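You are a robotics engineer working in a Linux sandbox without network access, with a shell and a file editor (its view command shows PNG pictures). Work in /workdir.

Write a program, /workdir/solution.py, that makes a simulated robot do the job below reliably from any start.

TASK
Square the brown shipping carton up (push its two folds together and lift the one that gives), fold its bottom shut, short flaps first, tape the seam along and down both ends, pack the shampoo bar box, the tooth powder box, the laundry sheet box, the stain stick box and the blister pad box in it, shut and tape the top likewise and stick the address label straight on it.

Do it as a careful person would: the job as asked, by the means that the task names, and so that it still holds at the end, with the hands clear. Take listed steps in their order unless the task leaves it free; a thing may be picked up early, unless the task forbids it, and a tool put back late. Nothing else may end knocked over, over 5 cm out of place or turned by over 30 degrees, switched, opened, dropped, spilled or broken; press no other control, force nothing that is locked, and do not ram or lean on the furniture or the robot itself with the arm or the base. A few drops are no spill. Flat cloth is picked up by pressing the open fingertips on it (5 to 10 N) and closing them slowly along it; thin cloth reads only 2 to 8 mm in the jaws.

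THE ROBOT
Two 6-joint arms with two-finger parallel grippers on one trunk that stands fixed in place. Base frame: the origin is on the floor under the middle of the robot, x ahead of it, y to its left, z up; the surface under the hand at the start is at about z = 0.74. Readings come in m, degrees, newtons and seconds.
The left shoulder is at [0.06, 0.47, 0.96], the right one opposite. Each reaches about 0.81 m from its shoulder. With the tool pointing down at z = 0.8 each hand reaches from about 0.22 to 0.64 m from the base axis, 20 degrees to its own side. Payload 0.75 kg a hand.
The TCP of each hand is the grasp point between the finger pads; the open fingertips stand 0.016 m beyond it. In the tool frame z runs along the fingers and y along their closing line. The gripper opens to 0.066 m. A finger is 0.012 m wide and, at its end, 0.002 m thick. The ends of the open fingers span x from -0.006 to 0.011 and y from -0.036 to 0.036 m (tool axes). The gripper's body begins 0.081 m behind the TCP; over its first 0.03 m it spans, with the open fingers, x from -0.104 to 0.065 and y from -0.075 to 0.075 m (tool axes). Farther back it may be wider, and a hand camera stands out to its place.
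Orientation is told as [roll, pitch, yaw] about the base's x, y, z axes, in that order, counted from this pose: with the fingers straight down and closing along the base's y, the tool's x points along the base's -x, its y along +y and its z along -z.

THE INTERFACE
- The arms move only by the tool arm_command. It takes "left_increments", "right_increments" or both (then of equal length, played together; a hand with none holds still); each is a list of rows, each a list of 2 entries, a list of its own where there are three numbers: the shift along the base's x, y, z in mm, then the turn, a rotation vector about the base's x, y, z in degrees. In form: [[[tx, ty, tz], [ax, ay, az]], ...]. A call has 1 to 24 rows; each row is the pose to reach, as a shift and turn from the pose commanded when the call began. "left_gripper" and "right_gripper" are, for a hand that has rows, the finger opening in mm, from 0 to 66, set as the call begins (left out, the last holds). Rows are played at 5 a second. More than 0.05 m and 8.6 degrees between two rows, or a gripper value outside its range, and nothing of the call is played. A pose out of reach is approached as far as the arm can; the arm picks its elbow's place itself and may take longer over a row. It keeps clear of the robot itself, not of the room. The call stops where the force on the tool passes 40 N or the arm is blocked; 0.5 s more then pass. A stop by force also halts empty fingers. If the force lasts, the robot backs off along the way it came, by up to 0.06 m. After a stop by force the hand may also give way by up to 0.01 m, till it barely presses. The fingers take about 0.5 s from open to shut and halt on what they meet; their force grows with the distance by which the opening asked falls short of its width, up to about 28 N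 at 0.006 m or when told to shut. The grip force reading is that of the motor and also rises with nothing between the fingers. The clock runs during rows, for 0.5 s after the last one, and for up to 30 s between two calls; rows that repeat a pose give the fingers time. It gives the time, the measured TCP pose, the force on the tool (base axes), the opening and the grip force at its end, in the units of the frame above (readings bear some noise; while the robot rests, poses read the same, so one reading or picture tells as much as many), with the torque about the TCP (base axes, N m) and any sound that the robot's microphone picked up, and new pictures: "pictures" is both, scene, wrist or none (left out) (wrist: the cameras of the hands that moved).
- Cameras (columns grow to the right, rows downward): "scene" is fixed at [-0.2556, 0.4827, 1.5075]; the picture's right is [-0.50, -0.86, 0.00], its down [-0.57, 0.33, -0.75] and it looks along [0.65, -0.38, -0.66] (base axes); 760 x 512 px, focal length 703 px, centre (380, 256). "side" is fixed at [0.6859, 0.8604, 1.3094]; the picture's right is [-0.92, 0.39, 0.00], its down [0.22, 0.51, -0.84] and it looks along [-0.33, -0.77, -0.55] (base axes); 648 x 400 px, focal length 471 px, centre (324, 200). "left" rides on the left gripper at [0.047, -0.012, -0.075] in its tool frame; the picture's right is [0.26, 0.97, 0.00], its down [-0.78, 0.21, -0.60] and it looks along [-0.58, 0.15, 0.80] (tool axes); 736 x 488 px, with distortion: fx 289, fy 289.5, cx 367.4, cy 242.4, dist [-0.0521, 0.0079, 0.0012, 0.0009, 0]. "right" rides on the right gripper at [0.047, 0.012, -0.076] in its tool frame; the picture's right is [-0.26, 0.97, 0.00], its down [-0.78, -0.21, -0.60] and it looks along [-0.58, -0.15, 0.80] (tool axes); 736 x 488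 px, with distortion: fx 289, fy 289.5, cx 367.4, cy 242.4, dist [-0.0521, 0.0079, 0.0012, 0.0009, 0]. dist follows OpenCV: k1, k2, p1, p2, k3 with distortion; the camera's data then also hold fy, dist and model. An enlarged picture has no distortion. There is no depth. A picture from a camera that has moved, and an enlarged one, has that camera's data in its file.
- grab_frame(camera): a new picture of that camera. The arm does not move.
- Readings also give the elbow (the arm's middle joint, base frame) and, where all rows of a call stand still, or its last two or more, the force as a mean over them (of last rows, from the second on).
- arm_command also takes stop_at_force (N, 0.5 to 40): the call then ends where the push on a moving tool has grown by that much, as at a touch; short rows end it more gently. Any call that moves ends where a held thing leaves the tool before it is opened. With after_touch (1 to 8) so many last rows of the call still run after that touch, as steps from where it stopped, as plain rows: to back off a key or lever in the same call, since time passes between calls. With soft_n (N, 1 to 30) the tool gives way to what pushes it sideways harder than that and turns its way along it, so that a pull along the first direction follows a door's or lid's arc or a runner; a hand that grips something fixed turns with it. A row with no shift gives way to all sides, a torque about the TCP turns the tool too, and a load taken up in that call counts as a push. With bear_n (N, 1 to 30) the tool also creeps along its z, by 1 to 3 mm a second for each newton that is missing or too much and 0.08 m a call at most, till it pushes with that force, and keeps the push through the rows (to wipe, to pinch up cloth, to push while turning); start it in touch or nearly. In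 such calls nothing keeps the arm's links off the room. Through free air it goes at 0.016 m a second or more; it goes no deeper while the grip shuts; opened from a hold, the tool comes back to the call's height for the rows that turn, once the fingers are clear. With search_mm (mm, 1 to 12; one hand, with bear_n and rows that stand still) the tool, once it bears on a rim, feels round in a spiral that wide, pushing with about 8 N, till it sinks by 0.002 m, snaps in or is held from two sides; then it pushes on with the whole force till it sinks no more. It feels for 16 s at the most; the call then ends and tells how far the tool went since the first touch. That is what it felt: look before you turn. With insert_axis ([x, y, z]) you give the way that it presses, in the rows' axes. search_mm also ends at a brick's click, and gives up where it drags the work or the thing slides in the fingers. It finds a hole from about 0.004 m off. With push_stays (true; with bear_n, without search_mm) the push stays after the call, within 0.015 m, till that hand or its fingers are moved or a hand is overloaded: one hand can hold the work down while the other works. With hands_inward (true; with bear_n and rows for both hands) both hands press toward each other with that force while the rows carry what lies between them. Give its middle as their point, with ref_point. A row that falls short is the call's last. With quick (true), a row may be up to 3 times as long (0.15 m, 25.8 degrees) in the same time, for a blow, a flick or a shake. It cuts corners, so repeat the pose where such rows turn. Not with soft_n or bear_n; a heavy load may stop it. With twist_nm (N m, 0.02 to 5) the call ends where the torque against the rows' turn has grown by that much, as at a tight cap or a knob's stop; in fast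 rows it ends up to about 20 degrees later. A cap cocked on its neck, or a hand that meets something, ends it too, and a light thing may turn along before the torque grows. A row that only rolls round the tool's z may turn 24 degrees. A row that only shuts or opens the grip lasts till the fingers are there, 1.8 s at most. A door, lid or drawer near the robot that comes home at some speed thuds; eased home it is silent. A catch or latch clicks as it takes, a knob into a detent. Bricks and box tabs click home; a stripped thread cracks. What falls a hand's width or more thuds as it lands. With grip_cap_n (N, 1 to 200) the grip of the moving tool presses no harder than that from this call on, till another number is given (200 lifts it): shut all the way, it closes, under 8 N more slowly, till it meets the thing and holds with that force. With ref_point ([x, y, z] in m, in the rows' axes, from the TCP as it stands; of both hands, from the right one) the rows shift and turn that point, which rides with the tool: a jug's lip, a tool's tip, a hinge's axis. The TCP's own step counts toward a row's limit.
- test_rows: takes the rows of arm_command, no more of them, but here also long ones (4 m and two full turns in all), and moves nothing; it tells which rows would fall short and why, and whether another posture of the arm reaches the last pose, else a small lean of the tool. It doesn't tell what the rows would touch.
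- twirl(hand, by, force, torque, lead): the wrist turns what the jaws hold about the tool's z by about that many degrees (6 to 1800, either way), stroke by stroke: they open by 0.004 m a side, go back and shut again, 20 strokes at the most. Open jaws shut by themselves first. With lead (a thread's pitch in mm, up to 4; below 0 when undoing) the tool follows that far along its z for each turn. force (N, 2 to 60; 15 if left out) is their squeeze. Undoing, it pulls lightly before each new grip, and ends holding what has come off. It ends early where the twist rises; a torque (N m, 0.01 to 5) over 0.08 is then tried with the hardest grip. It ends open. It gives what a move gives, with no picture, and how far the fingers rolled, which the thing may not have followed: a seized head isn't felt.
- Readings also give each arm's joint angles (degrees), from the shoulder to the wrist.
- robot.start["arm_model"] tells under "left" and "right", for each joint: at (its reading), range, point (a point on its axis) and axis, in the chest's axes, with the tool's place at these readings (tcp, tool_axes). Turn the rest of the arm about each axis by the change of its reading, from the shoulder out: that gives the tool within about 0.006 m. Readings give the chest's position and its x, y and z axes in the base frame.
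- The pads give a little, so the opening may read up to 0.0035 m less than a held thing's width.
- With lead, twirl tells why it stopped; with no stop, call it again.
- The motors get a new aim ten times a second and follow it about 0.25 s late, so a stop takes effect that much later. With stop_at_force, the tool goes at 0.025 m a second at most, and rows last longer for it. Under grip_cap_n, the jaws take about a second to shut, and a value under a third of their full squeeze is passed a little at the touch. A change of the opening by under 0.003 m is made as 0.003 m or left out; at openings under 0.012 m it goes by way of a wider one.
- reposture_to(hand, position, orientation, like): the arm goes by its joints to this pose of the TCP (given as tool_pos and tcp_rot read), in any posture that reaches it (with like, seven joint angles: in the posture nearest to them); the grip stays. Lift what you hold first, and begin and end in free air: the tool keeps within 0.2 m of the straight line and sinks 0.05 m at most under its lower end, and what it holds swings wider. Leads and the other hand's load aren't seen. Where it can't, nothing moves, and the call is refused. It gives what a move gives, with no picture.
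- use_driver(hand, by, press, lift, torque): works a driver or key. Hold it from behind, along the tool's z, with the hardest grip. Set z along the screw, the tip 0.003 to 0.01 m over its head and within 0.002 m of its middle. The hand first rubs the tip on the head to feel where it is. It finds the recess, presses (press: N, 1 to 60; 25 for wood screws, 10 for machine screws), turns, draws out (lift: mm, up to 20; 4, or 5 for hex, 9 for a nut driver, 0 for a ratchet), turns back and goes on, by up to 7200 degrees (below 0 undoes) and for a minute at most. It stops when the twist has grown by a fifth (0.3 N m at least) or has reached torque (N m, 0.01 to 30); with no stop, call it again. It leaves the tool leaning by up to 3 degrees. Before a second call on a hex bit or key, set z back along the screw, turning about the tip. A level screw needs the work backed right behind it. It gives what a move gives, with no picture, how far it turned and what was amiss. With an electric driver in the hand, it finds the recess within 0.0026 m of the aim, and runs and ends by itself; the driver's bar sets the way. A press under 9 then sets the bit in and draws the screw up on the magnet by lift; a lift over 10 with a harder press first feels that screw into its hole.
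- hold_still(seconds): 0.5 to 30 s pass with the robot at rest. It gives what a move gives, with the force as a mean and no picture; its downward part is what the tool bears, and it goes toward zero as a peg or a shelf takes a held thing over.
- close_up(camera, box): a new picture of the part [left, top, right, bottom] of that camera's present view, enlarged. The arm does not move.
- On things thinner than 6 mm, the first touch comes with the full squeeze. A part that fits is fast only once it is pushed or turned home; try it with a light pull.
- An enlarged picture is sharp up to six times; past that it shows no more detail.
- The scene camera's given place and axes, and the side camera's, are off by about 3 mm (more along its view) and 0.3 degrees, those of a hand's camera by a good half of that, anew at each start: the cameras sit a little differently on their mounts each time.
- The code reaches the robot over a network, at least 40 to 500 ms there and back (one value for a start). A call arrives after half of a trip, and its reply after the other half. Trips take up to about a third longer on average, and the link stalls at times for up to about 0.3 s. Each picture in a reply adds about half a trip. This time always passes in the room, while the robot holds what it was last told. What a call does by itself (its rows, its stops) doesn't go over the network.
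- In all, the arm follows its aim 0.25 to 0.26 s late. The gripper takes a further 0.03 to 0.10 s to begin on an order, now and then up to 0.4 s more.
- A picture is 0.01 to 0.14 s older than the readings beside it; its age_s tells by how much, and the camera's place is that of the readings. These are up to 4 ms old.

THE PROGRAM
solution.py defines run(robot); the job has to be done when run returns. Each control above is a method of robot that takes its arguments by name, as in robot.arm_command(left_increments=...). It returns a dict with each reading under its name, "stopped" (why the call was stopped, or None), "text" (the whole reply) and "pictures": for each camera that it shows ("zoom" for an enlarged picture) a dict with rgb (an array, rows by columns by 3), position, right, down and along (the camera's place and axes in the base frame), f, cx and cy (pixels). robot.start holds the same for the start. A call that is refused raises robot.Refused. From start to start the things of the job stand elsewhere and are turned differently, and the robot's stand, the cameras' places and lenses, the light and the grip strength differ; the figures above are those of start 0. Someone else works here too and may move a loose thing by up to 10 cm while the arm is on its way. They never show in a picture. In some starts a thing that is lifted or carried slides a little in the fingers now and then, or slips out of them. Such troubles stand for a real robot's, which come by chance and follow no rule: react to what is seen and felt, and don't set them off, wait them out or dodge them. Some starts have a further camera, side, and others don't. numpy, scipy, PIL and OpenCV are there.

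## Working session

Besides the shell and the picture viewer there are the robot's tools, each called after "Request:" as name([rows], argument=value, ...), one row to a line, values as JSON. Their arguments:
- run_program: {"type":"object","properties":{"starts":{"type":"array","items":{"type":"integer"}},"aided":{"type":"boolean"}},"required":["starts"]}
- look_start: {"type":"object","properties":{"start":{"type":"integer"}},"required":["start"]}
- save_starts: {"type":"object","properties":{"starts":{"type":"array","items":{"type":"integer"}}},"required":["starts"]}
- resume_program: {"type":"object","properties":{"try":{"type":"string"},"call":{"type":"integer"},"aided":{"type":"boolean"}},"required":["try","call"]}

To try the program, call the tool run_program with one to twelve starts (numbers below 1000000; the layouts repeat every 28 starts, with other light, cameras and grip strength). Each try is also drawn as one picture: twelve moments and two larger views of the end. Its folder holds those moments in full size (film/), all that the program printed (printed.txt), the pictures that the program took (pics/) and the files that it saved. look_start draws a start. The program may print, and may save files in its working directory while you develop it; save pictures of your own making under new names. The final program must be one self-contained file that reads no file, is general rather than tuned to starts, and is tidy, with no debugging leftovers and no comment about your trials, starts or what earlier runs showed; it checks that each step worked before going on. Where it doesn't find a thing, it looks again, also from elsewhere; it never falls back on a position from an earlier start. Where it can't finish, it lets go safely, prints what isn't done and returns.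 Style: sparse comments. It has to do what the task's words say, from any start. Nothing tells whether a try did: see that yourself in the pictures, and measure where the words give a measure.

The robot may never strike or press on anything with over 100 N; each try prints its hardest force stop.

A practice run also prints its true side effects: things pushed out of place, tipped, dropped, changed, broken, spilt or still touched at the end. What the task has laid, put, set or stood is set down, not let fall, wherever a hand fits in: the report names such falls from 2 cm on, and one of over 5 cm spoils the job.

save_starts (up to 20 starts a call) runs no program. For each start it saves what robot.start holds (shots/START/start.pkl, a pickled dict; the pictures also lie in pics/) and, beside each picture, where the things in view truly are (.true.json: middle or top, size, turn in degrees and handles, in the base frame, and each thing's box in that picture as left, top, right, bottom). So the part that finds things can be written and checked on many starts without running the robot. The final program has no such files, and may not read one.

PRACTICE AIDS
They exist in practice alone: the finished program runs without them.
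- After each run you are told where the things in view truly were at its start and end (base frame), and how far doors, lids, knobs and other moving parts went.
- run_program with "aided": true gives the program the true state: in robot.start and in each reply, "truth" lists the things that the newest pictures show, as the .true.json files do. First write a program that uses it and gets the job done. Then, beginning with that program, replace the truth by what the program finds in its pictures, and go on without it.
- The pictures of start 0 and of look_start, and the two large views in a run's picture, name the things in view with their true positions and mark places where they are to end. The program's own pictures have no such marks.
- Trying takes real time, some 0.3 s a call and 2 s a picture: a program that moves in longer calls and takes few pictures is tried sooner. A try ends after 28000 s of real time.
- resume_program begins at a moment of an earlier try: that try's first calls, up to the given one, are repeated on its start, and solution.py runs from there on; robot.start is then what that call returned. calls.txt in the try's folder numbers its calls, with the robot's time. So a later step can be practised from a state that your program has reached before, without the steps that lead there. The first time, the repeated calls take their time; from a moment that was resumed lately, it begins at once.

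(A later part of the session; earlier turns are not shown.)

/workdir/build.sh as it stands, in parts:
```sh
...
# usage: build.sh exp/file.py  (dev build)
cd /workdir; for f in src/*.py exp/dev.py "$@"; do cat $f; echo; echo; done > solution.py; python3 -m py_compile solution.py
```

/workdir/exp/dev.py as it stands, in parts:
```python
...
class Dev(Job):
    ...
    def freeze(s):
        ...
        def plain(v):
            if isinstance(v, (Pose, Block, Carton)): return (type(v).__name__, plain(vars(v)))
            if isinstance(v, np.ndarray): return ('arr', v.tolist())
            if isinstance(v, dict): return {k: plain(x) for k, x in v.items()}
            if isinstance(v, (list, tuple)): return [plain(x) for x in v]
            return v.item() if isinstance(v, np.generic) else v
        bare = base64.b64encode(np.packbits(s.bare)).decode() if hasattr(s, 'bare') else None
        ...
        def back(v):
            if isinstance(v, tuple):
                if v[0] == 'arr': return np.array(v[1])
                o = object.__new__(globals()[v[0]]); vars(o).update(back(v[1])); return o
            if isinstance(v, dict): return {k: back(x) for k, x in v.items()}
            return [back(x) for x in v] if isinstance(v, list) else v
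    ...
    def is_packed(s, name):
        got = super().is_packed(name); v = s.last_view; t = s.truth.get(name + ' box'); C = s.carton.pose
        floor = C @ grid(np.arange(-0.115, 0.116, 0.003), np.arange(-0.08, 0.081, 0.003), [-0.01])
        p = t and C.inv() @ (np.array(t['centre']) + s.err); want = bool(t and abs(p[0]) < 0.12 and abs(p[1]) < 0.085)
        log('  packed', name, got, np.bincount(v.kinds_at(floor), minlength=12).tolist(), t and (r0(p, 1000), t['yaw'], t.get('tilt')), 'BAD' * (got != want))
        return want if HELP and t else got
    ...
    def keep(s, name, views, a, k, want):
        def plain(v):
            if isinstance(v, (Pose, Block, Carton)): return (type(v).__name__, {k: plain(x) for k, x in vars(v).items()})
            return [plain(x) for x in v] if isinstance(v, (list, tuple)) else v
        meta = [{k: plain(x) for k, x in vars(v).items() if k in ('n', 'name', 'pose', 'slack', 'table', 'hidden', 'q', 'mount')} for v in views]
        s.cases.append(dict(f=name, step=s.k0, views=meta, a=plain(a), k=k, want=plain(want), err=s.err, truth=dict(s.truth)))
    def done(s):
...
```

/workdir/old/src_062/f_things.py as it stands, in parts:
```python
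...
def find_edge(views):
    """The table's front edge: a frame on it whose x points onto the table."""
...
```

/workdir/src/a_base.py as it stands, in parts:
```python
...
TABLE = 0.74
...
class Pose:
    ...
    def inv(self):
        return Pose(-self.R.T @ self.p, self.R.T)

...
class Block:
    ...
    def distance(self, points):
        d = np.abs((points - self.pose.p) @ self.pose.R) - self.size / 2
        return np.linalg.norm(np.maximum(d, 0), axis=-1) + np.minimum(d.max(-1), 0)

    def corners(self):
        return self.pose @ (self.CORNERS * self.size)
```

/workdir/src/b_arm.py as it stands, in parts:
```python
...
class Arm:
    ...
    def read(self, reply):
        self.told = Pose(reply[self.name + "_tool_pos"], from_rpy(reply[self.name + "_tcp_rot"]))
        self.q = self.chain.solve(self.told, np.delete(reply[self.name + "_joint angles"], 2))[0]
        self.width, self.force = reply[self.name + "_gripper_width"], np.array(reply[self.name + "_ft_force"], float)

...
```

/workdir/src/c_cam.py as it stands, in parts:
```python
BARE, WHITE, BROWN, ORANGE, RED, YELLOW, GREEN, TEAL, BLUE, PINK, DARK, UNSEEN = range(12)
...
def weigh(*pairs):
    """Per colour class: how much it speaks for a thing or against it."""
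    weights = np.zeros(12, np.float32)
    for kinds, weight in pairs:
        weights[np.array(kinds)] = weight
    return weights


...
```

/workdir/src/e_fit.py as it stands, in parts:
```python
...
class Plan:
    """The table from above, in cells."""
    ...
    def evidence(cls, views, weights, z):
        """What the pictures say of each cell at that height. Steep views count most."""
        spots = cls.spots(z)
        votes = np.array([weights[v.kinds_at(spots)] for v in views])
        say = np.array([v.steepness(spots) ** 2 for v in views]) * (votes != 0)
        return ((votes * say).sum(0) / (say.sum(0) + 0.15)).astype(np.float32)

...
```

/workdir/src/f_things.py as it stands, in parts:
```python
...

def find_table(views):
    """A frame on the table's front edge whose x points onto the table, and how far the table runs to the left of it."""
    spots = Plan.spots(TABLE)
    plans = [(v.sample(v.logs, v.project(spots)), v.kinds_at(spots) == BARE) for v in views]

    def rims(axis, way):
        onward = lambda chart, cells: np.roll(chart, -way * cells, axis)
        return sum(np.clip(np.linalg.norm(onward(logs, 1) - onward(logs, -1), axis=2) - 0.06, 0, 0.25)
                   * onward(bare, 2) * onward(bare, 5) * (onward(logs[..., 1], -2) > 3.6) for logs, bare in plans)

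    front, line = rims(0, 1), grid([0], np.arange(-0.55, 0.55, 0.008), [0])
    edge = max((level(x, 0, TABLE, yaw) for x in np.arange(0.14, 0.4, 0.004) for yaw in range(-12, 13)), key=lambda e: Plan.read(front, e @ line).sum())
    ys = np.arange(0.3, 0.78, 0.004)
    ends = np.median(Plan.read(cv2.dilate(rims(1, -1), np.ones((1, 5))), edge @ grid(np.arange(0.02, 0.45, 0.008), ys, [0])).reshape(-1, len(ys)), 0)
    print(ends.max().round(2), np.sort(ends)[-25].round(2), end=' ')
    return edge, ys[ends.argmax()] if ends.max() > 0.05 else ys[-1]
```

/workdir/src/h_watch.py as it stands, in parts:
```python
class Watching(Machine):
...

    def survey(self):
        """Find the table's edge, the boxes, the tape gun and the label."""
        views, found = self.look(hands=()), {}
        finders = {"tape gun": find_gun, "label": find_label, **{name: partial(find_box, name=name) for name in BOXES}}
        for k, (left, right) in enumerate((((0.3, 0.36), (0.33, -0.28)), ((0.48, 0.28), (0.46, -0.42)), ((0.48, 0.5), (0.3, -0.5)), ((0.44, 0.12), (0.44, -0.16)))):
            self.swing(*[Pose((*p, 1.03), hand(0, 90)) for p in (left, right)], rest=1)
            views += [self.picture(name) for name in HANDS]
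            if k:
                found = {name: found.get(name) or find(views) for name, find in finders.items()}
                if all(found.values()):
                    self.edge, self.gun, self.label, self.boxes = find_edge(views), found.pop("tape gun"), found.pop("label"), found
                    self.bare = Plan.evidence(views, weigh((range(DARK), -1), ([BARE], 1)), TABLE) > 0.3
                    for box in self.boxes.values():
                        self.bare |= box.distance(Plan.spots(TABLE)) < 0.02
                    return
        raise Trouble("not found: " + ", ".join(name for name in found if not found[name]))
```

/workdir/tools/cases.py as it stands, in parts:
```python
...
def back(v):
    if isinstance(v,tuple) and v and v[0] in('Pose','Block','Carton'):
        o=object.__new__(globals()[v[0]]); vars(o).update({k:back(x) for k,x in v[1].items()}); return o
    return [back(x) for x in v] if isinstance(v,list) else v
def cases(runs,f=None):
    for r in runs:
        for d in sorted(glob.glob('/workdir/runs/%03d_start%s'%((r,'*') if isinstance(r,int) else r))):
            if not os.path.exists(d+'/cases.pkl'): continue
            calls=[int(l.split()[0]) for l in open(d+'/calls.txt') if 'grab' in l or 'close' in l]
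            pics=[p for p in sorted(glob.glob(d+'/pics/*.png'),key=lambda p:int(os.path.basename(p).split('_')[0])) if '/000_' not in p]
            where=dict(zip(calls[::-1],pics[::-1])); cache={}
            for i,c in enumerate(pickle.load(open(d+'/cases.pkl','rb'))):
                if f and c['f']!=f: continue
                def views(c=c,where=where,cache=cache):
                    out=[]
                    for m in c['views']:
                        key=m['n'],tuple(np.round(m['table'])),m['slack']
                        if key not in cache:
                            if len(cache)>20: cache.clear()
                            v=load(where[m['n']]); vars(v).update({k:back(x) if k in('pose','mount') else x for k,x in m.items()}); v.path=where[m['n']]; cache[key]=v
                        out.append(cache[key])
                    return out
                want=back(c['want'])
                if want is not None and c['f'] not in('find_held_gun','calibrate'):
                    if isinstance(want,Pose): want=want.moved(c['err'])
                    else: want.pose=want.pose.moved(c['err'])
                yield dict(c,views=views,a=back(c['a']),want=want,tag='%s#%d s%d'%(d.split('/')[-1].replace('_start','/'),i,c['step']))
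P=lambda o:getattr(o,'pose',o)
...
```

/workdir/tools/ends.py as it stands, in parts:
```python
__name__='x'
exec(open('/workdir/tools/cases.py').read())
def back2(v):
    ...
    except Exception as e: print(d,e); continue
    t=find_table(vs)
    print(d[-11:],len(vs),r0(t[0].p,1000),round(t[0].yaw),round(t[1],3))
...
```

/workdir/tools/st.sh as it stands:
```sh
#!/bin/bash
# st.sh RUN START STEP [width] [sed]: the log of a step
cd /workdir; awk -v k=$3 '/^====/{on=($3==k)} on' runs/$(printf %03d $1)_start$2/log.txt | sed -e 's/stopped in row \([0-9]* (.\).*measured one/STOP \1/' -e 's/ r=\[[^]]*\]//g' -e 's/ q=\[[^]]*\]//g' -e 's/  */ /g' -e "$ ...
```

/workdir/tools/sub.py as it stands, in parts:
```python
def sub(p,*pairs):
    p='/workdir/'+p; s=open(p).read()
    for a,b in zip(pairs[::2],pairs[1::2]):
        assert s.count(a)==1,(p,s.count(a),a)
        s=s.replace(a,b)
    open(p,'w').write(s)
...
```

View /workdir/view/m.png

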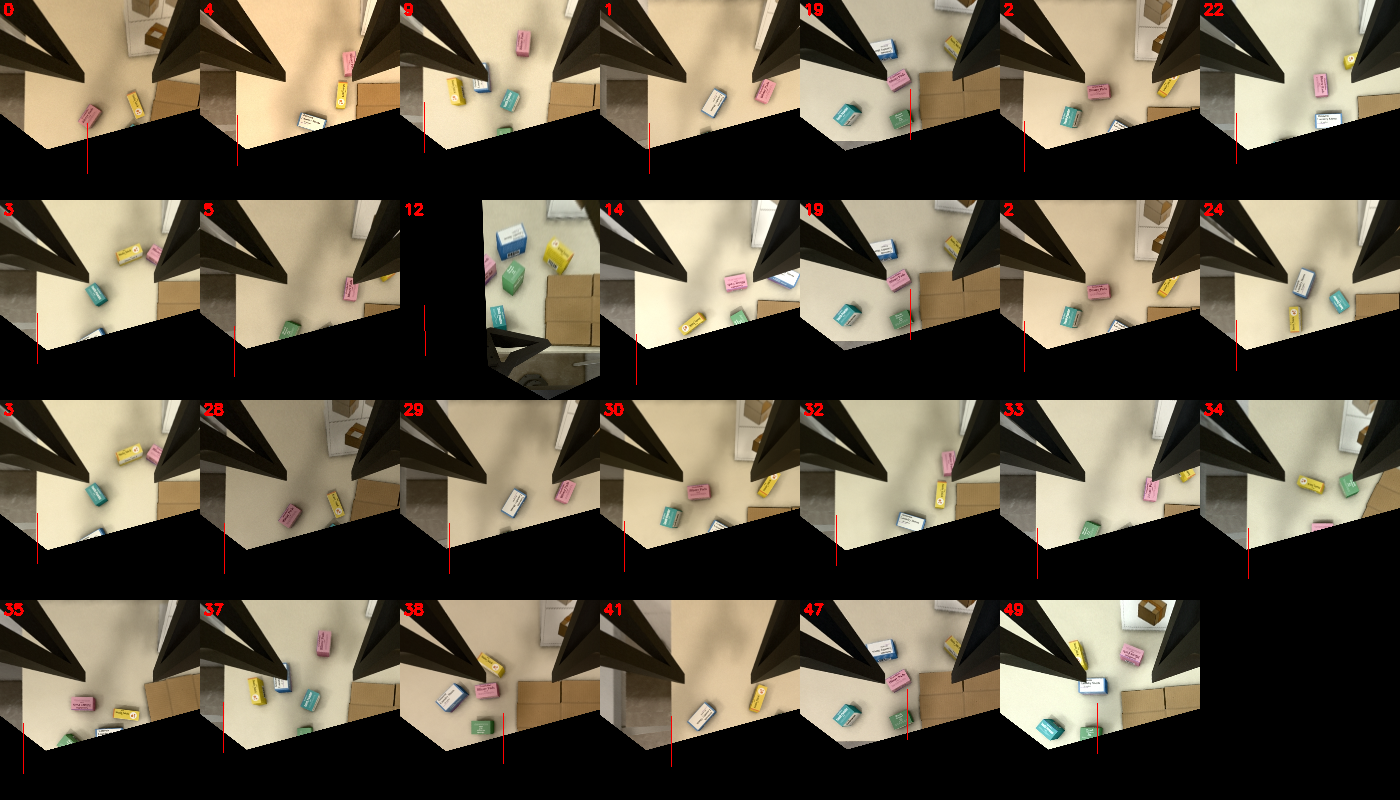

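```bash
cd /workdir; python - <<'E'
exec(open('/workdir/tools/sub.py').read())
sub('src/f_things.py','def find_table(views):','def find_table(views, least):',
 "    ys = np.arange(0.3, 0.78, 0.004)\n","    ys = np.arange(min(least, 0.75), 0.78, 0.004)\n",
 "    print(ends.max().round(2), np.sort(ends)[-25].round(2), end=' ')\n","")
sub('src/h_watch.py','''self.edge, self.gun, self.label, self.boxes = find_edge(views), found.pop("tape gun"), found.pop("label"), found
                    self.bare = Plan.evidence(views, weigh((range(DARK), -1), ([BARE], 1)), TABLE) > 0.3
                    for box in self.boxes.values():
                        self.bare |= box.distance(Plan.spots(TABLE)) < 0.02
                    return
''','''self.gun, self.label, self.boxes = found.pop("tape gun"), found.pop("label"), found
                    return self.chart_table(views)
''','''    def survey(self):
''','''    def chart_table(self, views):
        """Note where a box may be put."""
        spots = Plan.spots(TABLE)
        self.edge, end = find_table(views, max(box.corners()[:, 1].max() for box in self.boxes.values()) + 0.01)
        self.bare = Plan.evidence(views, weigh((range(DARK), -1), ([BARE], 1)), TABLE) > 0.3
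        for box in self.boxes.values():
            self.bare |= box.distance(spots) < 0.02
        along, across, _ = (self.edge.inv() @ spots).transpose(2, 0, 1)
        self.bare &= (along > 0) & (across < end - 0.015)

    def survey(self):
''')
sub('tools/ends.py','t=find_table(vs)',"t=find_table(vs,max(b.corners()[:,1].max() for b in s['own']['boxes'].values())+0.01)")
sub('exp/dev.py',"'BAD' * (got != want))","'BAD' * bool(got != want))",
 "            return [plain(x) for x in v] if isinstance(v, (list, tuple)) else v\n        meta","            if isinstance(v, dict): return {k: plain(x) for k, x in v.items()}\n            return [plain(x) for x in v] if isinstance(v, (list, tuple)) else v\n        meta",
 "a=plain(a), k=k,","a=plain(a), k=plain(k),")
sub('tools/cases.py',"    return [back(x) for x in v] if isinstance(v,list) else v","    if isinstance(v,dict): return {k:back(x) for k,x in v.items()}\n    return [back(x) for x in v] if isinstance(v,list) else v","a=back(c['a']),","a=back(c['a']),k=back(c['k']),")
E
python tools/ends.py | awk '{printf "%s:%s ", $1, $NF}'; grep -n "find_edge" tools/*.py exp/dev.py src/*; echo; tools/st.sh 64 47 3 230 's/# f=[^ ]*//' | head -62
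```

```text
/061_start0:0.694 /061_start4:0.643 /061_start9:0.698 /062_start1:0.595 062_start19:0.776 /062_start2:0.698 062_start22:0.647 /062_start3:0.642 /062_start5:0.657 tools/mkworld.py:7:            V=start_views(m); es.append(find_edge(V).p[0]); g=g or (None if t else find_gun(V))
tools/t_find.py:13:    e=find_edge(V); print(n,n%28,*out,'edge %.3f %d'%(e.p[0],e.yaw),'%.0fs'%(time.time()-t0),flush=True)

==== [97] 3 square the carton up t=156 rt=629
[98] see_flat:1 | l [384 334 1000] d=[-0.9 0.3 -0.2] F=[0 1 2] w=66.0 | r [386 -105 1001] d=[0.4 0.7 0.6] F=[0 -1 3] w=66.0  c=2 C=[416 192 742]/-68/0
 see find_flat [443, 116, 740]/-68 err [2.3, -0.8, 0.0]/0.2 0.4s
[103] drag:13 | l [479 315 843] d=[-0.7 -1.2 -1.9] F=[-6 3 2] w=0.0 | r [486 -57 850] d=[5.0 0.4 4.3] F=[-9 -8 0] w=0.0  c=2 C=[416 192 742]/-68/0
[104] drag:14 | l [477 314 776] d=[-2.5 -1.5 -1.6] F=[-1 -1 3] w=0.0 | r [483 -58 779] d=[1.9 -1.0 2.2] F=[1 1 2] w=0.0  c=2 C=[416 192 742]/-68/0
[105] drag:15 | l [483 315 778] d=[3.0 -1.2 1.1] F=[0 0 -6] w=0.0 | r [481 -56 778] d=[-0.2 1.3 0.2] F=[-8 -9 2] w=0.0  c=2 C=[416 192 742]/-68/0
[106] drag:16 | l [483 314 770] d=[3.5 -1.3 4.7] F=[-3 2 10] w=0.0 | r [483 -55 771] d=[1.2 2.5 6.0] F=[-2 -3 12] w=0.0  c=2 C=[416 192 745]/-68/1
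[107] drag:19 | l [482 314 770] d=[2.1 -2.0 0.6] F=[5 -2 -3] w=0.0 | r [482 -55 774] d=[0.2 2.0 3.0] F=[6 6 1] w=0.0  c=2 C=[414 191 744]/-68/1
[108] drag:20 | l [567 212 771] d=[0.3 -1.3 1.5] F=[-9 5 6] w=0.0 | r [426 -130 772] d=[0.2 2.9 1.2] F=[5 7 1] w=0.0  c=2 C=[458 124 745]/-89/2
[109] drag:21 | l [566 212 770] d=[0.1 -0.9 0.6] F=[8 -4 -5] w=0.0 | r [427 -131 773] d=[1.5 1.5 1.4] F=[-1 1 -4] w=0.0  c=2 C=[457 124 744]/-89/1
[110] drag:22 | l [567 214 829] d=[0.4 1.0 -0.5] F=[2 -1 -5] w=0.0 | r [428 -134 832] d=[2.1 -1.1 0.4] F=[1 1 -5] w=0.0  c=2 C=[457 124 742]/-89/0
[111] see_flat:1 | l [397 260 1000] d=[-1.0 0.5 0.3] F=[8 -3 0] w=66.0 | r [396 -179 1001] d=[-1.6 1.2 0.8] F=[6 4 0] w=66.0  c=2 C=[457 124 742]/-89/0
 see find_flat [453, 42, 740]/-89 err [2.2, -2.5, 0.0]/0.5 0.4s
[116] square:8 | l [451 270 845] d=[1.1 0.1 -0.9] F=[2 0 2] w=60.0 | r [465 -164 852] d=[1.2 0.9 1.4] F=[-7 -4 2] w=21.8  c=2 C=[457 124 742]/-89/0
[117] square:9 | l [449 268 766] d=[-0.5 -1.3 -1.8] F=[-2 1 3] w=60.0 | r [462 -162 780] d=[-1.4 2.2 1.6] F=[0 0 2] w=21.8  c=2 C=[457 124 742]/-89/0
[118] square:10 | l [450 271 768] d=[0.5 0.8 0.5] F=[0 0 -5] w=60.0 | r [465 -169 775] d=[2.0 -4.5 -2.7] F=[-2 -1 4] w=21.8  c=2 C=[457 124 742]/-89/0
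 see find_flat [453, 42, 740]/-89 err [3.7, -3.5, 0.0]/0.9 0.3s
[123] square:14 | l [451 269 758] d=[1.1 -1.1 2.2] F=[-2 1 3] w=60.0 | r [466 -170 765] d=[2.7 -5.1 -1.6] F=[-4 -3 5] w=21.8  c=2 C=[457 124 746]/-89/2
[124] square:14 | l [451 269 756] d=[1.2 -1.0 3.3] F=[-7 3 6] w=60.4 | r [467 -169 764] d=[3.8 -4.0 1.2] F=[-6 -6 10] w=21.6  c=2 C=[457 125 746]/-88/2
[125] square:17 | l [451 269 760] d=[1.5 -1.2 2.7] F=[7 -3 -6] w=60.0 | r [467 -170 767] d=[3.3 -4.9 -3.7] F=[3 1 -4] w=21.8  c=2 C=[457 125 744]/-88/1
[126] square:18 | r [464 -161 772] d=[0.5 3.9 1.5] F=[8 4 -5] w=21.8  c=2 C=[457 125 742]/-88/0
[127] square:19 | l [453 258 760] d=[2.4 -0.1 3.2] F=[-7 3 3] w=60.0 | r [465 -157 773] d=[2.1 1.6 1.7] F=[-7 -6 2] w=22.0  c=2 C=[457 126 742]/-88/0
[128] square:20 | l [453 258 759] d=[2.5 0.2 2.6] F=[-4 11 6] w=60.4 | r [465 -158 772] d=[2.1 0.5 1.1] F=[-2 -10 0] w=23.6  c=2 C=[457 125 742]/-88/0
[129] square:22 | l [452 257 759] d=[2.3 -0.9 2.7] F=[0 16 7] w=60.2 | r [466 -158 795] d=[3.2 -1.9 1.0] F=[3 -12 -6] w=24.6  c=2 C=[457 126 749]/-88/3
[130] square:23 | l [453 257 760] d=[2.5 -0.6 3.4] F=[6 7 9] w=59.6 | r [469 -153 828] d=[6.2 -5.4 1.8] F=[3 -10 -5] w=23.8  c=2 C=[458 127 758]/-88/8
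[131] square:26 | l [452 257 760] d=[2.3 -1.2 3.5] F=[3 1 3] w=59.8 | r [461 -158 773] d=[-2.0 1.0 -0.1] F=[-4 -3 3] w=22.0  c=2 C=[455 125 742]/-89/0
[132] square:27 | l [453 257 760] d=[2.6 -1.2 3.7] F=[2 0 7] w=60.0 | r [462 -158 773] d=[-1.0 0.8 -0.2] F=[2 1 2] w=21.8  c=2 C=[455 125 742]/-89/0
[133] square:17 | l [449 269 759] d=[-0.5 -0.3 1.1] F=[6 -2 -5] w=60.0 | r [463 -161 773] d=[-0.0 3.8 2.8] F=[8 6 -4] w=21.8  c=2 C=[455 126 742]/-89/0
[134] square:18 | r [463 -165 771] d=[-0.2 -0.7 0.6] F=[0 1 3] w=21.8  c=2 C=[455 126 742]/-89/0
[135] square:19 | l [452 261 758] d=[1.6 3.5 1.0] F=[-5 3 3] w=60.0 | r [465 -161 770] d=[1.7 -2.5 0.3] F=[-8 -5 4] w=21.8  c=2 C=[455 126 742]/-89/0
[136] square:20 | l [452 259 758] d=[2.2 0.9 1.7] F=[-7 11 7] w=60.2 | r [463 -160 770] d=[0.1 -1.0 -0.4] F=[-3 -10 0] w=23.6  c=2 C=[455 124 742]/-88/0
[137] square:22 | l [452 258 758] d=[1.8 -0.2 1.9] F=[-1 18 6] w=60.2 | r [465 -159 794] d=[2.3 -2.8 -0.0] F=[3 -17 -6] w=25.8  c=2 C=[456 125 749]/-88/4
[138] square:23 | l [453 257 760] d=[2.4 -0.9 3.0] F=[7 6 8] w=60.0 | r [468 -154 826] d=[5.4 -6.6 0.4] F=[4 -8 -5] w=24.0  c=2 C=[456 126 758]/-87/8
[139] square:34 | l [462 236 760] d=[11.1 18.0 3.5] F=[-9 16 11] w=60.6 | r [472 -161 885] d=[9.3 -12.1 -0.7] F=[2 -9 -3] w=23.8  c=2 C=[464 109 775]/-88/16
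[140] square:34 STOP 8 (l | l [490 184 760] d=[-0.0 -0.0 -0.0] F=[-2 0 2] w=60.2 | r [499 -199 934] d=[-0.0 -0.0 -0.0] F=[8 2 1] w=22.4  c=2 C=[492 58 789]/-88/23
!!!! [140] square the carton up: the arms were stopped: STOP 8 (l
==== [140] 3 recover t=217 rt=858
[143] back_off:6 | l [490 184 759] d=[-0.2 0.2 -0.5] F=[-3 1 4] w=60.0 | r [496 -195 934] d=[-3.1 3.6 -0.0] F=[-3 -2 0] w=21.8  c=3 C=[491 48 756]/-89/6
[144] open_free_hands:3 | l [490 184 759] d=[-0.1 0.0 -0.6] F=[-7 3 5] w=50.2 | r [496 -195 934] d=[-2.7 3.9 0.2] F=[-6 -3 0] w=49.8  c=3 C=[493 47 756]/-90/6
[145] back_off:13 | l [487 203 977] d=[-1.0 3.9 -2.9] F=[1 0 -4] w=50.0 | r [493 -204 1073] d=[-4.4 3.9 0.5] F=[-10 -5 -6] w=49.8  c=3 C=[493 47 756]/-90/6
==== [145] 3 square the carton up t=224 rt=880
[146] see_flat:1 | l [393 260 996] d=[-2.5 0.8 -3.8] F=[7 -2 -2] w=66.0 | r [393 -174 1000] d=[-3.1 6.7 -0.4] F=[8 4 1] w=65.8  c=3 C=[493 47 756]/-90/6
 see find_flat [488, -35, 740]/-90 err [1.3, -2.6, 0.0]/-0.7 0.4s
[151] drag:13 | l [492 137 842] d=[-2.6 2.1 -2.9] F=[-6 6 1] w=0.0 | r [487 -206 846] d=[-3.0 4.6 0.8] F=[-6 -4 2] w=0.0  c=3 C=[493 47 756]/-90/6
[152] drag:14 | l [496 139 779] d=[1.4 3.9 2.0] F=[-2 3 8] w=0.0 | r [491 -203 801] d=[0.6 8.2 23.9] F=[-12 -9 35] w=0.0  c=2 C=[494 54 759]/-89/9
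[153] drag:15 STOP 1 (r | l [497 140 776] d=[-0.0 -0.0 -0.0] F=[4 -4 2] w=0.0 | r [495 -200 803] d=[-0.0 -0.0 -0.0] F=[2 1 2] w=0.0  c=2 C=[496 55 757]/-88/9
!!!! [153] square the carton up: the arms were stopped: STOP 1 (r
==== [153] 3 recover t=238 rt=913
[156] back_off:6 | l [497 140 776] d=[0.2 0.1 0.1] F=[-6 7 5] w=0.0 | r [496 -200 802] d=[1.1 0.1 -0.8] F=[-9 -4 14] w=0.0  c=2 C=[496 55 757]/-88/9
[157] open_free_hands:3 | l [488 126 777] d=[-8.7 -14.2 0.8] F=[0 -3 7] w=49.2 | r [488 -182 804] d=[-7.3 17.6 0.8] F=[-7 2 10] w=48.4  c=2 C=[501 53 757]/-88/9
[158] back_off:13 | l [487 142 978] d=[-4.3 -1.6 -2.1] F=[2 -2 -5] w=49.8 | r [488 -207 974] d=[-0.5 -3.0 -5.5] F=[1 1 -4] w=49.6  c=2 C=[498 38 764]/-87/8
==== [158] 3 square the carton up t=245 rt=937
[159] see_flat:1 | l [427 182 998] d=[-2.4 0.1 -1.5] F=[8 -5 0] w=66.0 | r [427 -259 997] d=[-2.2 -1.4 -3.6] F=[9 3 -1] w=65.6  c=2 C=[498 38 764]/-87/8
 see find_flat [497, -44, 740]/-87 NONE 0.4s
[164] drag:13 | l [487 127 843] d=[-3.7 -1.3 -2.7] F=[-6 4 2] w=0.0 | r [506 -219 840] d=[-3.6 -2.1 -5.4] F=[-5 -3 2] w=0.0  c=2 C=[498 38 764]/-87/8
[165] drag:14 STOP 5 (r | l [491 130 778] d=[-0.0 -0.0 -0.0] F=[6 -3 2] w=0.0 | r [513 -212 806] d=[-0.0 -0.0 -0.0] F=[2 1 4] w=0.0  c=2 C=[498 46 759]/-85/9
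!!!! [165] square the carton up: the arms were stopped: STOP 5 (r
==== [165] 3 recover t=254 rt=961
[168] back_off:6 | l [491 130 778] d=[-0.1 0.0 0.1] F=[2 -1 5] w=0.0 | r [513 -211 806] d=[-0.0 0.1 0.2] F=[-5 -2 7] w=0.0  c=2 C=[498 46 760]/-85/9
[169] open_free_hands:3 | l [484 121 779] d=[-6.4 -9.0 1.3] F=[-3 0 0] w=50.0 | r [505 -196 808] d=[-7.7 15.7 1.9] F=[-3 5 2] w=49.2  c=2 C=[501 44 761]/-85/9
[170] back_off:13 | l [483 134 979] d=[-2.1 -0.1 -0.8] F=[2 -2 -4] w=50.4 | r [505 -216 976] d=[-1.3 -0.4 -4.0] F=[2 1 -4] w=50.0  c=2 C=[501 33 764]/-84/8
==== [170] 3 square the carton up t=262 rt=982Traceback (most recent call last):
  File "/workdir/tools/ends.py", line 27, in <module>
    t=find_table(vs,max(b.corners()[:,1].max() for b in s['own']['boxes'].values())+0.01)
                    ~~~^^^^^^^^^^^^^^^^^^^^^^^^^^^^^^^^^^^^^^^^^^^^^^^^^^^^^^^^^^^^
ValueError: max() iterable argument is empty
```

```bash
cd /workdir; for s in 33; do tools/st.sh 64 $s 3 230 's/# f=[^ ]*//' | grep -E "square:(1[4-9]|2[0-9])|====|!!!!" | head -44; done; for s in 28 29 30 32 34 35 37 38 41 49; do echo $s; tools/st.sh 64 $s 3 230 's/# f=[^ ]*//' | grep -E "square:(20|22|23)" ; done
```

```text
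==== [92] 3 square the carton up t=137 rt=614
[119] square:14 | l [375 223 757] d=[2.4 -2.4 1.6] F=[-3 2 4] w=60.1 | r [368 -209 767] d=[-0.2 0.7 0.4] F=[1 0 3] w=22.1  c=2 C=[373 83 743]/-91/0
[120] square:14 | l [375 223 757] d=[3.1 -2.3 4.1] F=[-5 7 17] w=61.1 | r [367 -209 762] d=[-0.8 1.0 -0.8] F=[-2 -1 2] w=22.1  c=2 C=[374 83 746]/-91/2
[121] square:14 | r [367 -209 762] d=[-1.0 1.0 1.7] F=[-2 -2 9] w=22.1  c=2 C=[374 83 746]/-91/2
[122] square:14 | r [367 -208 762] d=[-0.8 1.1 4.6] F=[-8 -8 21] w=21.8  c=2 C=[374 83 746]/-91/2
[123] square:17 | l [374 223 760] d=[1.7 -1.7 1.5] F=[5 -3 -6] w=60.1 | r [367 -208 767] d=[-1.2 1.2 -1.2] F=[3 3 -6] w=22.1  c=2 C=[374 84 742]/-91/0
[124] square:18 | r [368 -210 769] d=[0.2 -0.3 0.3] F=[4 3 -5] w=22.1  c=2 C=[374 84 742]/-91/0
[125] square:19 | l [375 214 758] d=[3.2 0.6 0.8] F=[-4 4 4] w=60.1 | r [370 -204 770] d=[2.2 -0.3 1.7] F=[-6 -5 2] w=22.1  c=2 C=[373 82 742]/-91/0
[126] square:20 | l [374 212 758] d=[1.6 -0.8 0.1] F=[-4 11 6] w=60.1 | r [370 -203 769] d=[2.1 0.6 1.2] F=[0 -8 0] w=23.4  c=2 C=[373 80 742]/-91/0
[127] square:22 | l [373 213 757] d=[1.0 -0.5 -0.6] F=[-4 17 5] w=60.1 | r [370 -203 792] d=[1.6 -1.9 0.4] F=[0 -13 -7] w=24.1  c=2 C=[374 80 749]/-90/3
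[128] square:23 | l [374 212 758] d=[1.8 -1.3 0.2] F=[4 9 9] w=60.1 | r [373 -199 822] d=[4.4 -6.6 -1.5] F=[0 -11 -6] w=23.8  c=2 C=[374 81 757]/-90/7
[129] square:26 | l [374 211 758] d=[1.9 -2.2 0.6] F=[2 0 3] w=59.7 | r [369 -203 771] d=[1.2 0.5 0.3] F=[1 0 3] w=22.1  c=2 C=[373 80 742]/-91/0
[130] square:27 | l [374 211 758] d=[2.2 -2.4 0.8] F=[6 -2 7] w=60.1 | r [367 -206 768] d=[-0.5 -2.0 -2.1] F=[-4 -3 2] w=22.1  c=2 C=[373 80 742]/-91/0
[131] square:17 | l [374 222 759] d=[1.7 -2.6 0.9] F=[5 -4 -5] w=60.1 | r [369 -209 767] d=[1.5 0.5 0.0] F=[2 1 2] w=22.1  c=2 C=[373 80 742]/-91/0
[132] square:18 | r [368 -210 768] d=[-0.0 -0.7 0.5] F=[7 4 -5] w=22.1  c=2 C=[374 80 742]/-91/0
[133] square:19 | l [373 212 758] d=[1.0 -1.0 0.7] F=[-4 2 3] w=60.1 | r [368 -205 768] d=[-0.3 -1.6 0.9] F=[-5 -4 2] w=22.1  c=2 C=[374 80 742]/-91/0
[134] square:20 | l [373 210 757] d=[0.5 -2.5 -0.0] F=[-6 11 6] w=59.7 | r [367 -204 768] d=[-0.6 -0.8 0.5] F=[-1 -9 -1] w=23.4  c=2 C=[374 79 742]/-91/0
[135] square:22 | l [372 211 757] d=[-0.5 -1.7 -0.9] F=[-4 19 4] w=60.1 | r [369 -205 790] d=[0.7 -3.6 -1.8] F=[1 -17 -6] w=24.8  c=2 C=[375 79 749]/-91/3
[136] square:23 | l [373 211 758] d=[0.8 -2.3 0.5] F=[1 7 7] w=60.1 | r [371 -200 823] d=[3.2 -7.3 -0.7] F=[0 -11 -6] w=23.8  c=2 C=[375 80 758]/-90/8
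[137] square:26 | l [373 210 759] d=[0.8 -3.2 1.0] F=[0 0 4] w=60.1 | r [367 -203 770] d=[-1.2 0.2 -0.4] F=[0 0 2] w=22.1  c=2 C=[373 79 742]/-91/0
[138] square:27 | l [373 210 759] d=[1.3 -3.4 1.2] F=[3 -2 6] w=60.1 | r [367 -206 769] d=[-0.8 -2.3 -1.1] F=[0 0 2] w=22.1  c=2 C=[373 79 742]/-91/0
[139] square:17 | l [374 223 760] d=[1.9 -1.6 1.3] F=[6 -4 -5] w=60.1 | r [368 -209 770] d=[0.5 0.2 0.3] F=[6 5 -6] w=22.1  c=2 C=[373 79 742]/-91/0
[140] square:19 | l [374 212 758] d=[2.2 -1.5 0.8] F=[-4 4 4] w=60.1 | r [368 -206 770] d=[0.1 -2.0 0.3] F=[-6 -4 2] w=22.1  c=2 C=[373 79 742]/-91/0
[141] square:20 | l [373 210 758] d=[1.2 -2.7 0.2] F=[-3 10 6] w=60.1 | r [369 -204 770] d=[0.8 -0.5 0.6] F=[-4 -10 -1] w=23.4  c=2 C=[374 79 742]/-91/0
[142] square:22 | l [372 211 757] d=[-0.1 -2.3 -0.3] F=[-3 18 3] w=60.1 | r [369 -205 791] d=[1.2 -3.7 -0.9] F=[0 -17 -6] w=24.4  c=2 C=[374 79 748]/-91/3
[143] square:23 | l [373 210 758] d=[1.2 -3.3 0.8] F=[3 6 6] w=60.1 | r [372 -200 824] d=[3.5 -7.6 0.5] F=[1 -10 -5] w=23.4  c=2 C=[374 80 758]/-90/8
[144] square:26 | l [373 209 759] d=[1.1 -3.6 1.0] F=[3 -1 4] w=60.1 | r [368 -204 771] d=[-0.4 -0.3 0.6] F=[2 -1 3] w=22.1  c=2 C=[373 79 742]/-91/0
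[145] square:27 | l [373 209 759] d=[1.3 -3.8 1.2] F=[2 -2 5] w=60.1 | r [368 -205 770] d=[-0.5 -1.0 -0.6] F=[2 1 3] w=22.1  c=2 C=[373 79 742]/-91/0
!!!! [145] square the carton up: the carton did not open
==== [145] 3 recover t=200 rt=880
==== [150] 3 square the carton up t=206 rt=902
[162] square:14 | l [378 218 757] d=[1.2 -2.1 1.1] F=[-4 3 5] w=60.1 | r [364 -213 766] d=[-0.6 0.6 -0.2] F=[1 0 3] w=21.8  c=2 C=[375 78 743]/-92/1
[163] square:14 | l [379 218 757] d=[2.0 -2.2 3.9] F=[-7 7 16] w=61.1 | r [364 -213 763] d=[-0.3 0.7 0.3] F=[1 0 4] w=21.8  c=2 C=[375 78 745]/-92/2
[164] square:14 | r [364 -213 762] d=[-0.4 0.4 1.8] F=[-3 -1 8] w=21.8  c=2 C=[375 78 746]/-92/2
[165] square:14 | r [365 -213 762] d=[0.0 0.5 4.6] F=[-6 -6 18] w=21.5  c=2 C=[375 78 746]/-92/2
[166] square:17 | l [376 221 757] d=[-0.7 0.1 -1.1] F=[4 -1 -6] w=60.1 | r [365 -213 768] d=[0.2 0.4 -0.8] F=[5 4 -6] w=21.8  c=2 C=[375 78 742]/-92/0
[167] square:18 | r [364 -215 768] d=[-0.9 -1.2 -0.3] F=[6 4 -5] w=21.8  c=2 C=[375 78 742]/-92/0
[168] square:19 | l [379 209 757] d=[2.1 0.2 -0.3] F=[-5 3 2] w=60.1 | r [365 -209 769] d=[0.3 -1.2 0.5] F=[-5 -4 3] w=21.8  c=2 C=[375 77 742]/-92/0
[169] square:20 | l [377 207 756] d=[0.3 -1.3 -1.2] F=[-2 10 3] w=60.1 | r [365 -207 769] d=[0.0 0.6 0.9] F=[-1 -8 0] w=23.1  c=2 C=[374 76 742]/-92/0
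[170] square:22 | l [376 207 756] d=[-0.4 -2.0 -1.6] F=[-1 14 1] w=60.1 | r [365 -208 791] d=[0.1 -2.6 -0.5] F=[-1 -14 -6] w=23.8  c=10 C=[375 74 743]/-91/0
[171] square:23 | l [377 206 756] d=[-0.1 -2.1 -1.2] F=[6 6 7] w=60.1 | r [365 -198 823] d=[-0.1 -1.4 -0.2] F=[0 -9 -5] w=22.8  c=21 C=[374 75 742]/-92/0
28
[95] square:20 | l [366 221 757] d=[0.8 0.4 -1.1] F=[-6 12 5] w=59.8 | r [377 -197 768] d=[1.8 -0.4 -0.3] F=[3 -7 0] w=23.8  c=2 C=[372 92 742]/-88/0
[96] square:22 | l [367 220 757] d=[0.8 -0.1 -1.3] F=[-4 17 2] w=59.8 | r [377 -197 790] d=[1.9 -3.6 -1.8] F=[0 -14 -6] w=24.4  c=10 C=[373 90 743]/-89/1
[97] square:23 | l [366 221 757] d=[0.6 0.1 -1.5] F=[2 8 5] w=59.8 | r [377 -187 823] d=[2.2 -2.2 -0.3] F=[-1 -10 -5] w=23.6  c=21 C=[372 91 742]/-88/0
29
[89] square:20 | l [364 206 758] d=[2.3 -1.2 1.4] F=[-3 11 7] w=60.1 | r [377 -209 769] d=[-0.6 -0.4 -0.3] F=[-4 -10 2] w=23.0  c=2 C=[374 73 742]/-88/0
[90] square:22 | l [363 206 758] d=[1.6 -1.8 1.2] F=[-3 15 5] w=59.8 | r [380 -209 791] d=[2.5 -2.6 -1.8] F=[4 -12 -6] w=23.8  c=2 C=[375 73 748]/-88/3
[91] square:23 | l [364 205 758] d=[2.4 -2.2 1.8] F=[5 6 8] w=59.8 | r [380 -204 823] d=[3.2 -7.0 -1.6] F=[-1 -12 -5] w=23.4  c=2 C=[375 74 758]/-88/8
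[97] square:20 | l [364 206 757] d=[2.5 -1.1 0.7] F=[-2 10 8] w=59.8 | r [378 -210 770] d=[0.3 -1.5 0.9] F=[-2 -9 0] w=23.0  c=2 C=[373 72 742]/-88/0
[98] square:22 | l [362 207 757] d=[0.9 -0.8 0.2] F=[-1 18 6] w=60.1 | r [377 -209 793] d=[-0.4 -2.7 -0.5] F=[3 -17 -4] w=24.5  c=10 C=[374 72 742]/-88/0
[99] square:23 | l [364 203 760] d=[2.4 -4.1 3.0] F=[4 6 10] w=59.8 | r [377 -199 826] d=[-0.1 -1.2 1.2] F=[2 -8 -5] w=22.7  c=22 C=[373 72 742]/-88/0
30
[88] square:20 | l [373 269 757] d=[0.0 0.3 -0.8] F=[-4 10 7] w=59.8 | r [370 -147 769] d=[-0.1 0.7 -0.4] F=[-2 -10 1] w=23.0  c=2 C=[367 138 743]/-90/0
[89] square:22 | l [374 269 756] d=[0.3 0.7 -0.8] F=[-3 15 1] w=60.1 | r [370 -147 792] d=[-0.3 -1.3 -1.0] F=[1 -14 -6] w=24.1  c=10 C=[367 137 742]/-90/0
[90] square:23 | l [374 269 757] d=[0.8 -0.0 -0.6] F=[8 6 6] w=60.1 | r [372 -137 825] d=[1.6 -0.5 1.1] F=[1 -7 -4] w=23.0  c=22 C=[368 137 742]/-90/0
32
[91] square:20 | l [371 222 757] d=[1.0 0.7 -0.8] F=[-4 12 6] w=59.8 | r [379 -198 769] d=[2.9 -2.2 0.2] F=[-4 -11 0] w=23.2  c=2 C=[376 86 743]/-89/0
[92] square:22 | l [371 221 756] d=[0.4 0.4 -1.4] F=[-2 15 1] w=59.8 | r [379 -197 791] d=[3.1 -4.3 -1.5] F=[0 -14 -6] w=23.8  c=10 C=[377 85 743]/-89/0
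[93] square:23 | l [371 221 756] d=[0.6 0.1 -1.0] F=[5 5 6] w=59.8 | r [380 -188 824] d=[4.1 -3.8 -0.5] F=[0 -10 -2] w=23.2  c=21 C=[376 85 742]/-89/0
34
[92] square:20 | l [371 222 756] d=[0.3 0.3 -1.3] F=[-6 12 7] w=59.9 | r [375 -193 770] d=[2.3 1.2 0.3] F=[-1 -9 1] w=23.7  c=2 C=[379 86 743]/-90/0
[93] square:22 | l [370 223 755] d=[-0.8 1.3 -1.9] F=[-6 16 0] w=59.9 | r [374 -192 794] d=[1.6 0.5 0.6] F=[2 -12 -6] w=23.7  c=11 C=[379 86 742]/-90/0
[94] square:23 | l [370 222 756] d=[-0.2 0.3 -1.5] F=[2 7 6] w=59.9 | r [374 -183 825] d=[2.0 0.5 0.5] F=[1 -7 -4] w=22.9  c=22 C=[379 85 742]/-90/0
35
[81] square:20 | l [377 221 756] d=[2.3 1.4 -0.6] F=[-2 9 4] w=59.9 | r [372 -196 769] d=[-0.9 1.4 -0.0] F=[-3 -9 0] w=23.4  c=2 C=[379 84 743]/-90/0
[82] square:22 | l [375 221 755] d=[0.9 1.4 -1.3] F=[-2 15 2] w=59.9 | r [372 -196 792] d=[-0.4 -0.8 -0.7] F=[-1 -12 -7] w=23.9  c=10 C=[379 83 743]/-90/0
[83] square:23 | l [376 220 756] d=[1.5 0.6 -1.0] F=[2 6 6] w=60.2 | r [373 -187 824] d=[-0.4 -0.4 -0.1] F=[-1 -9 -5] w=23.4  c=21 C=[379 83 743]/-90/0
37
[155] square:20 | l [410 221 756] d=[2.1 1.9 -1.2] F=[-3 10 5] w=59.8 | r [406 -198 770] d=[0.1 -0.5 0.4] F=[-6 -12 2] w=24.2  c=2 C=[408 89 743]/-90/0
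[156] square:22 | l [411 220 756] d=[2.5 1.1 -1.8] F=[-2 15 1] w=59.8 | r [406 -198 792] d=[0.1 -3.3 -1.8] F=[0 -14 -5] w=25.3  c=9 C=[408 88 743]/-90/1
[157] square:23 | l [411 220 756] d=[3.1 0.7 -1.3] F=[4 7 4] w=59.8 | r [408 -189 824] d=[1.3 -3.2 -0.5] F=[2 -8 -4] w=24.0  c=21 C=[409 88 743]/-90/1
38
[57] square:20 | l [377 360 756] d=[2.4 2.7 -0.5] F=[-2 10 6] w=59.4 | r [371 -60 771] d=[0.5 -0.6 0.6] F=[-2 -10 0] w=23.3  c=2 C=[369 221 743]/-91/0
[58] square:22 | l [377 360 756] d=[2.1 3.0 -0.8] F=[-5 15 5] w=59.4 | r [370 -59 791] d=[0.1 -2.3 -2.6] F=[0 -14 -6] w=24.4  c=10 C=[369 221 742]/-91/0
[59] square:23 | l [377 360 756] d=[2.3 2.7 -0.6] F=[-1 9 6] w=59.4 | r [371 -50 825] d=[0.6 -1.4 -0.4] F=[0 -8 -5] w=23.3  c=21 C=[369 221 742]/-91/0
41
[146] square:20 | l [371 200 758] d=[1.1 1.8 -1.0] F=[-2 11 5] w=59.9 | r [386 -216 767] d=[1.1 2.6 -0.1] F=[0 -9 0] w=23.5  c=2 C=[380 65 742]/-88/0
[147] square:22 | l [370 200 757] d=[-0.4 2.3 -1.9] F=[-3 16 0] w=59.9 | r [386 -215 791] d=[0.8 1.4 0.3] F=[0 -13 -6] w=24.0  c=11 C=[380 64 742]/-88/0
[148] square:23 | l [370 199 758] d=[0.1 1.3 -1.3] F=[3 5 2] w=60.2 | r [385 -206 822] d=[0.7 1.6 0.5] F=[0 -9 -4] w=23.2  c=22 C=[380 64 742]/-88/0
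49
[56] square:20 | l [419 320 756] d=[4.2 2.0 -0.2] F=[-2 10 4] w=59.8 | r [448 -98 770] d=[-0.1 -1.1 -0.7] F=[-3 -13 0] w=23.8  c=2 C=[430 183 743]/-86/0
[57] square:22 | l [418 321 756] d=[3.1 2.5 -0.2] F=[-3 15 1] w=59.8 | r [448 -98 792] d=[-0.4 -3.7 -2.5] F=[1 -14 -5] w=24.4  c=10 C=[430 182 743]/-86/0
[58] square:23 | l [418 321 756] d=[3.5 2.5 -0.6] F=[2 8 5] w=59.8 | r [449 -88 827] d=[1.3 -2.1 0.6] F=[1 -8 -4] w=23.6  c=22 C=[431 182 742]/-85/0
```

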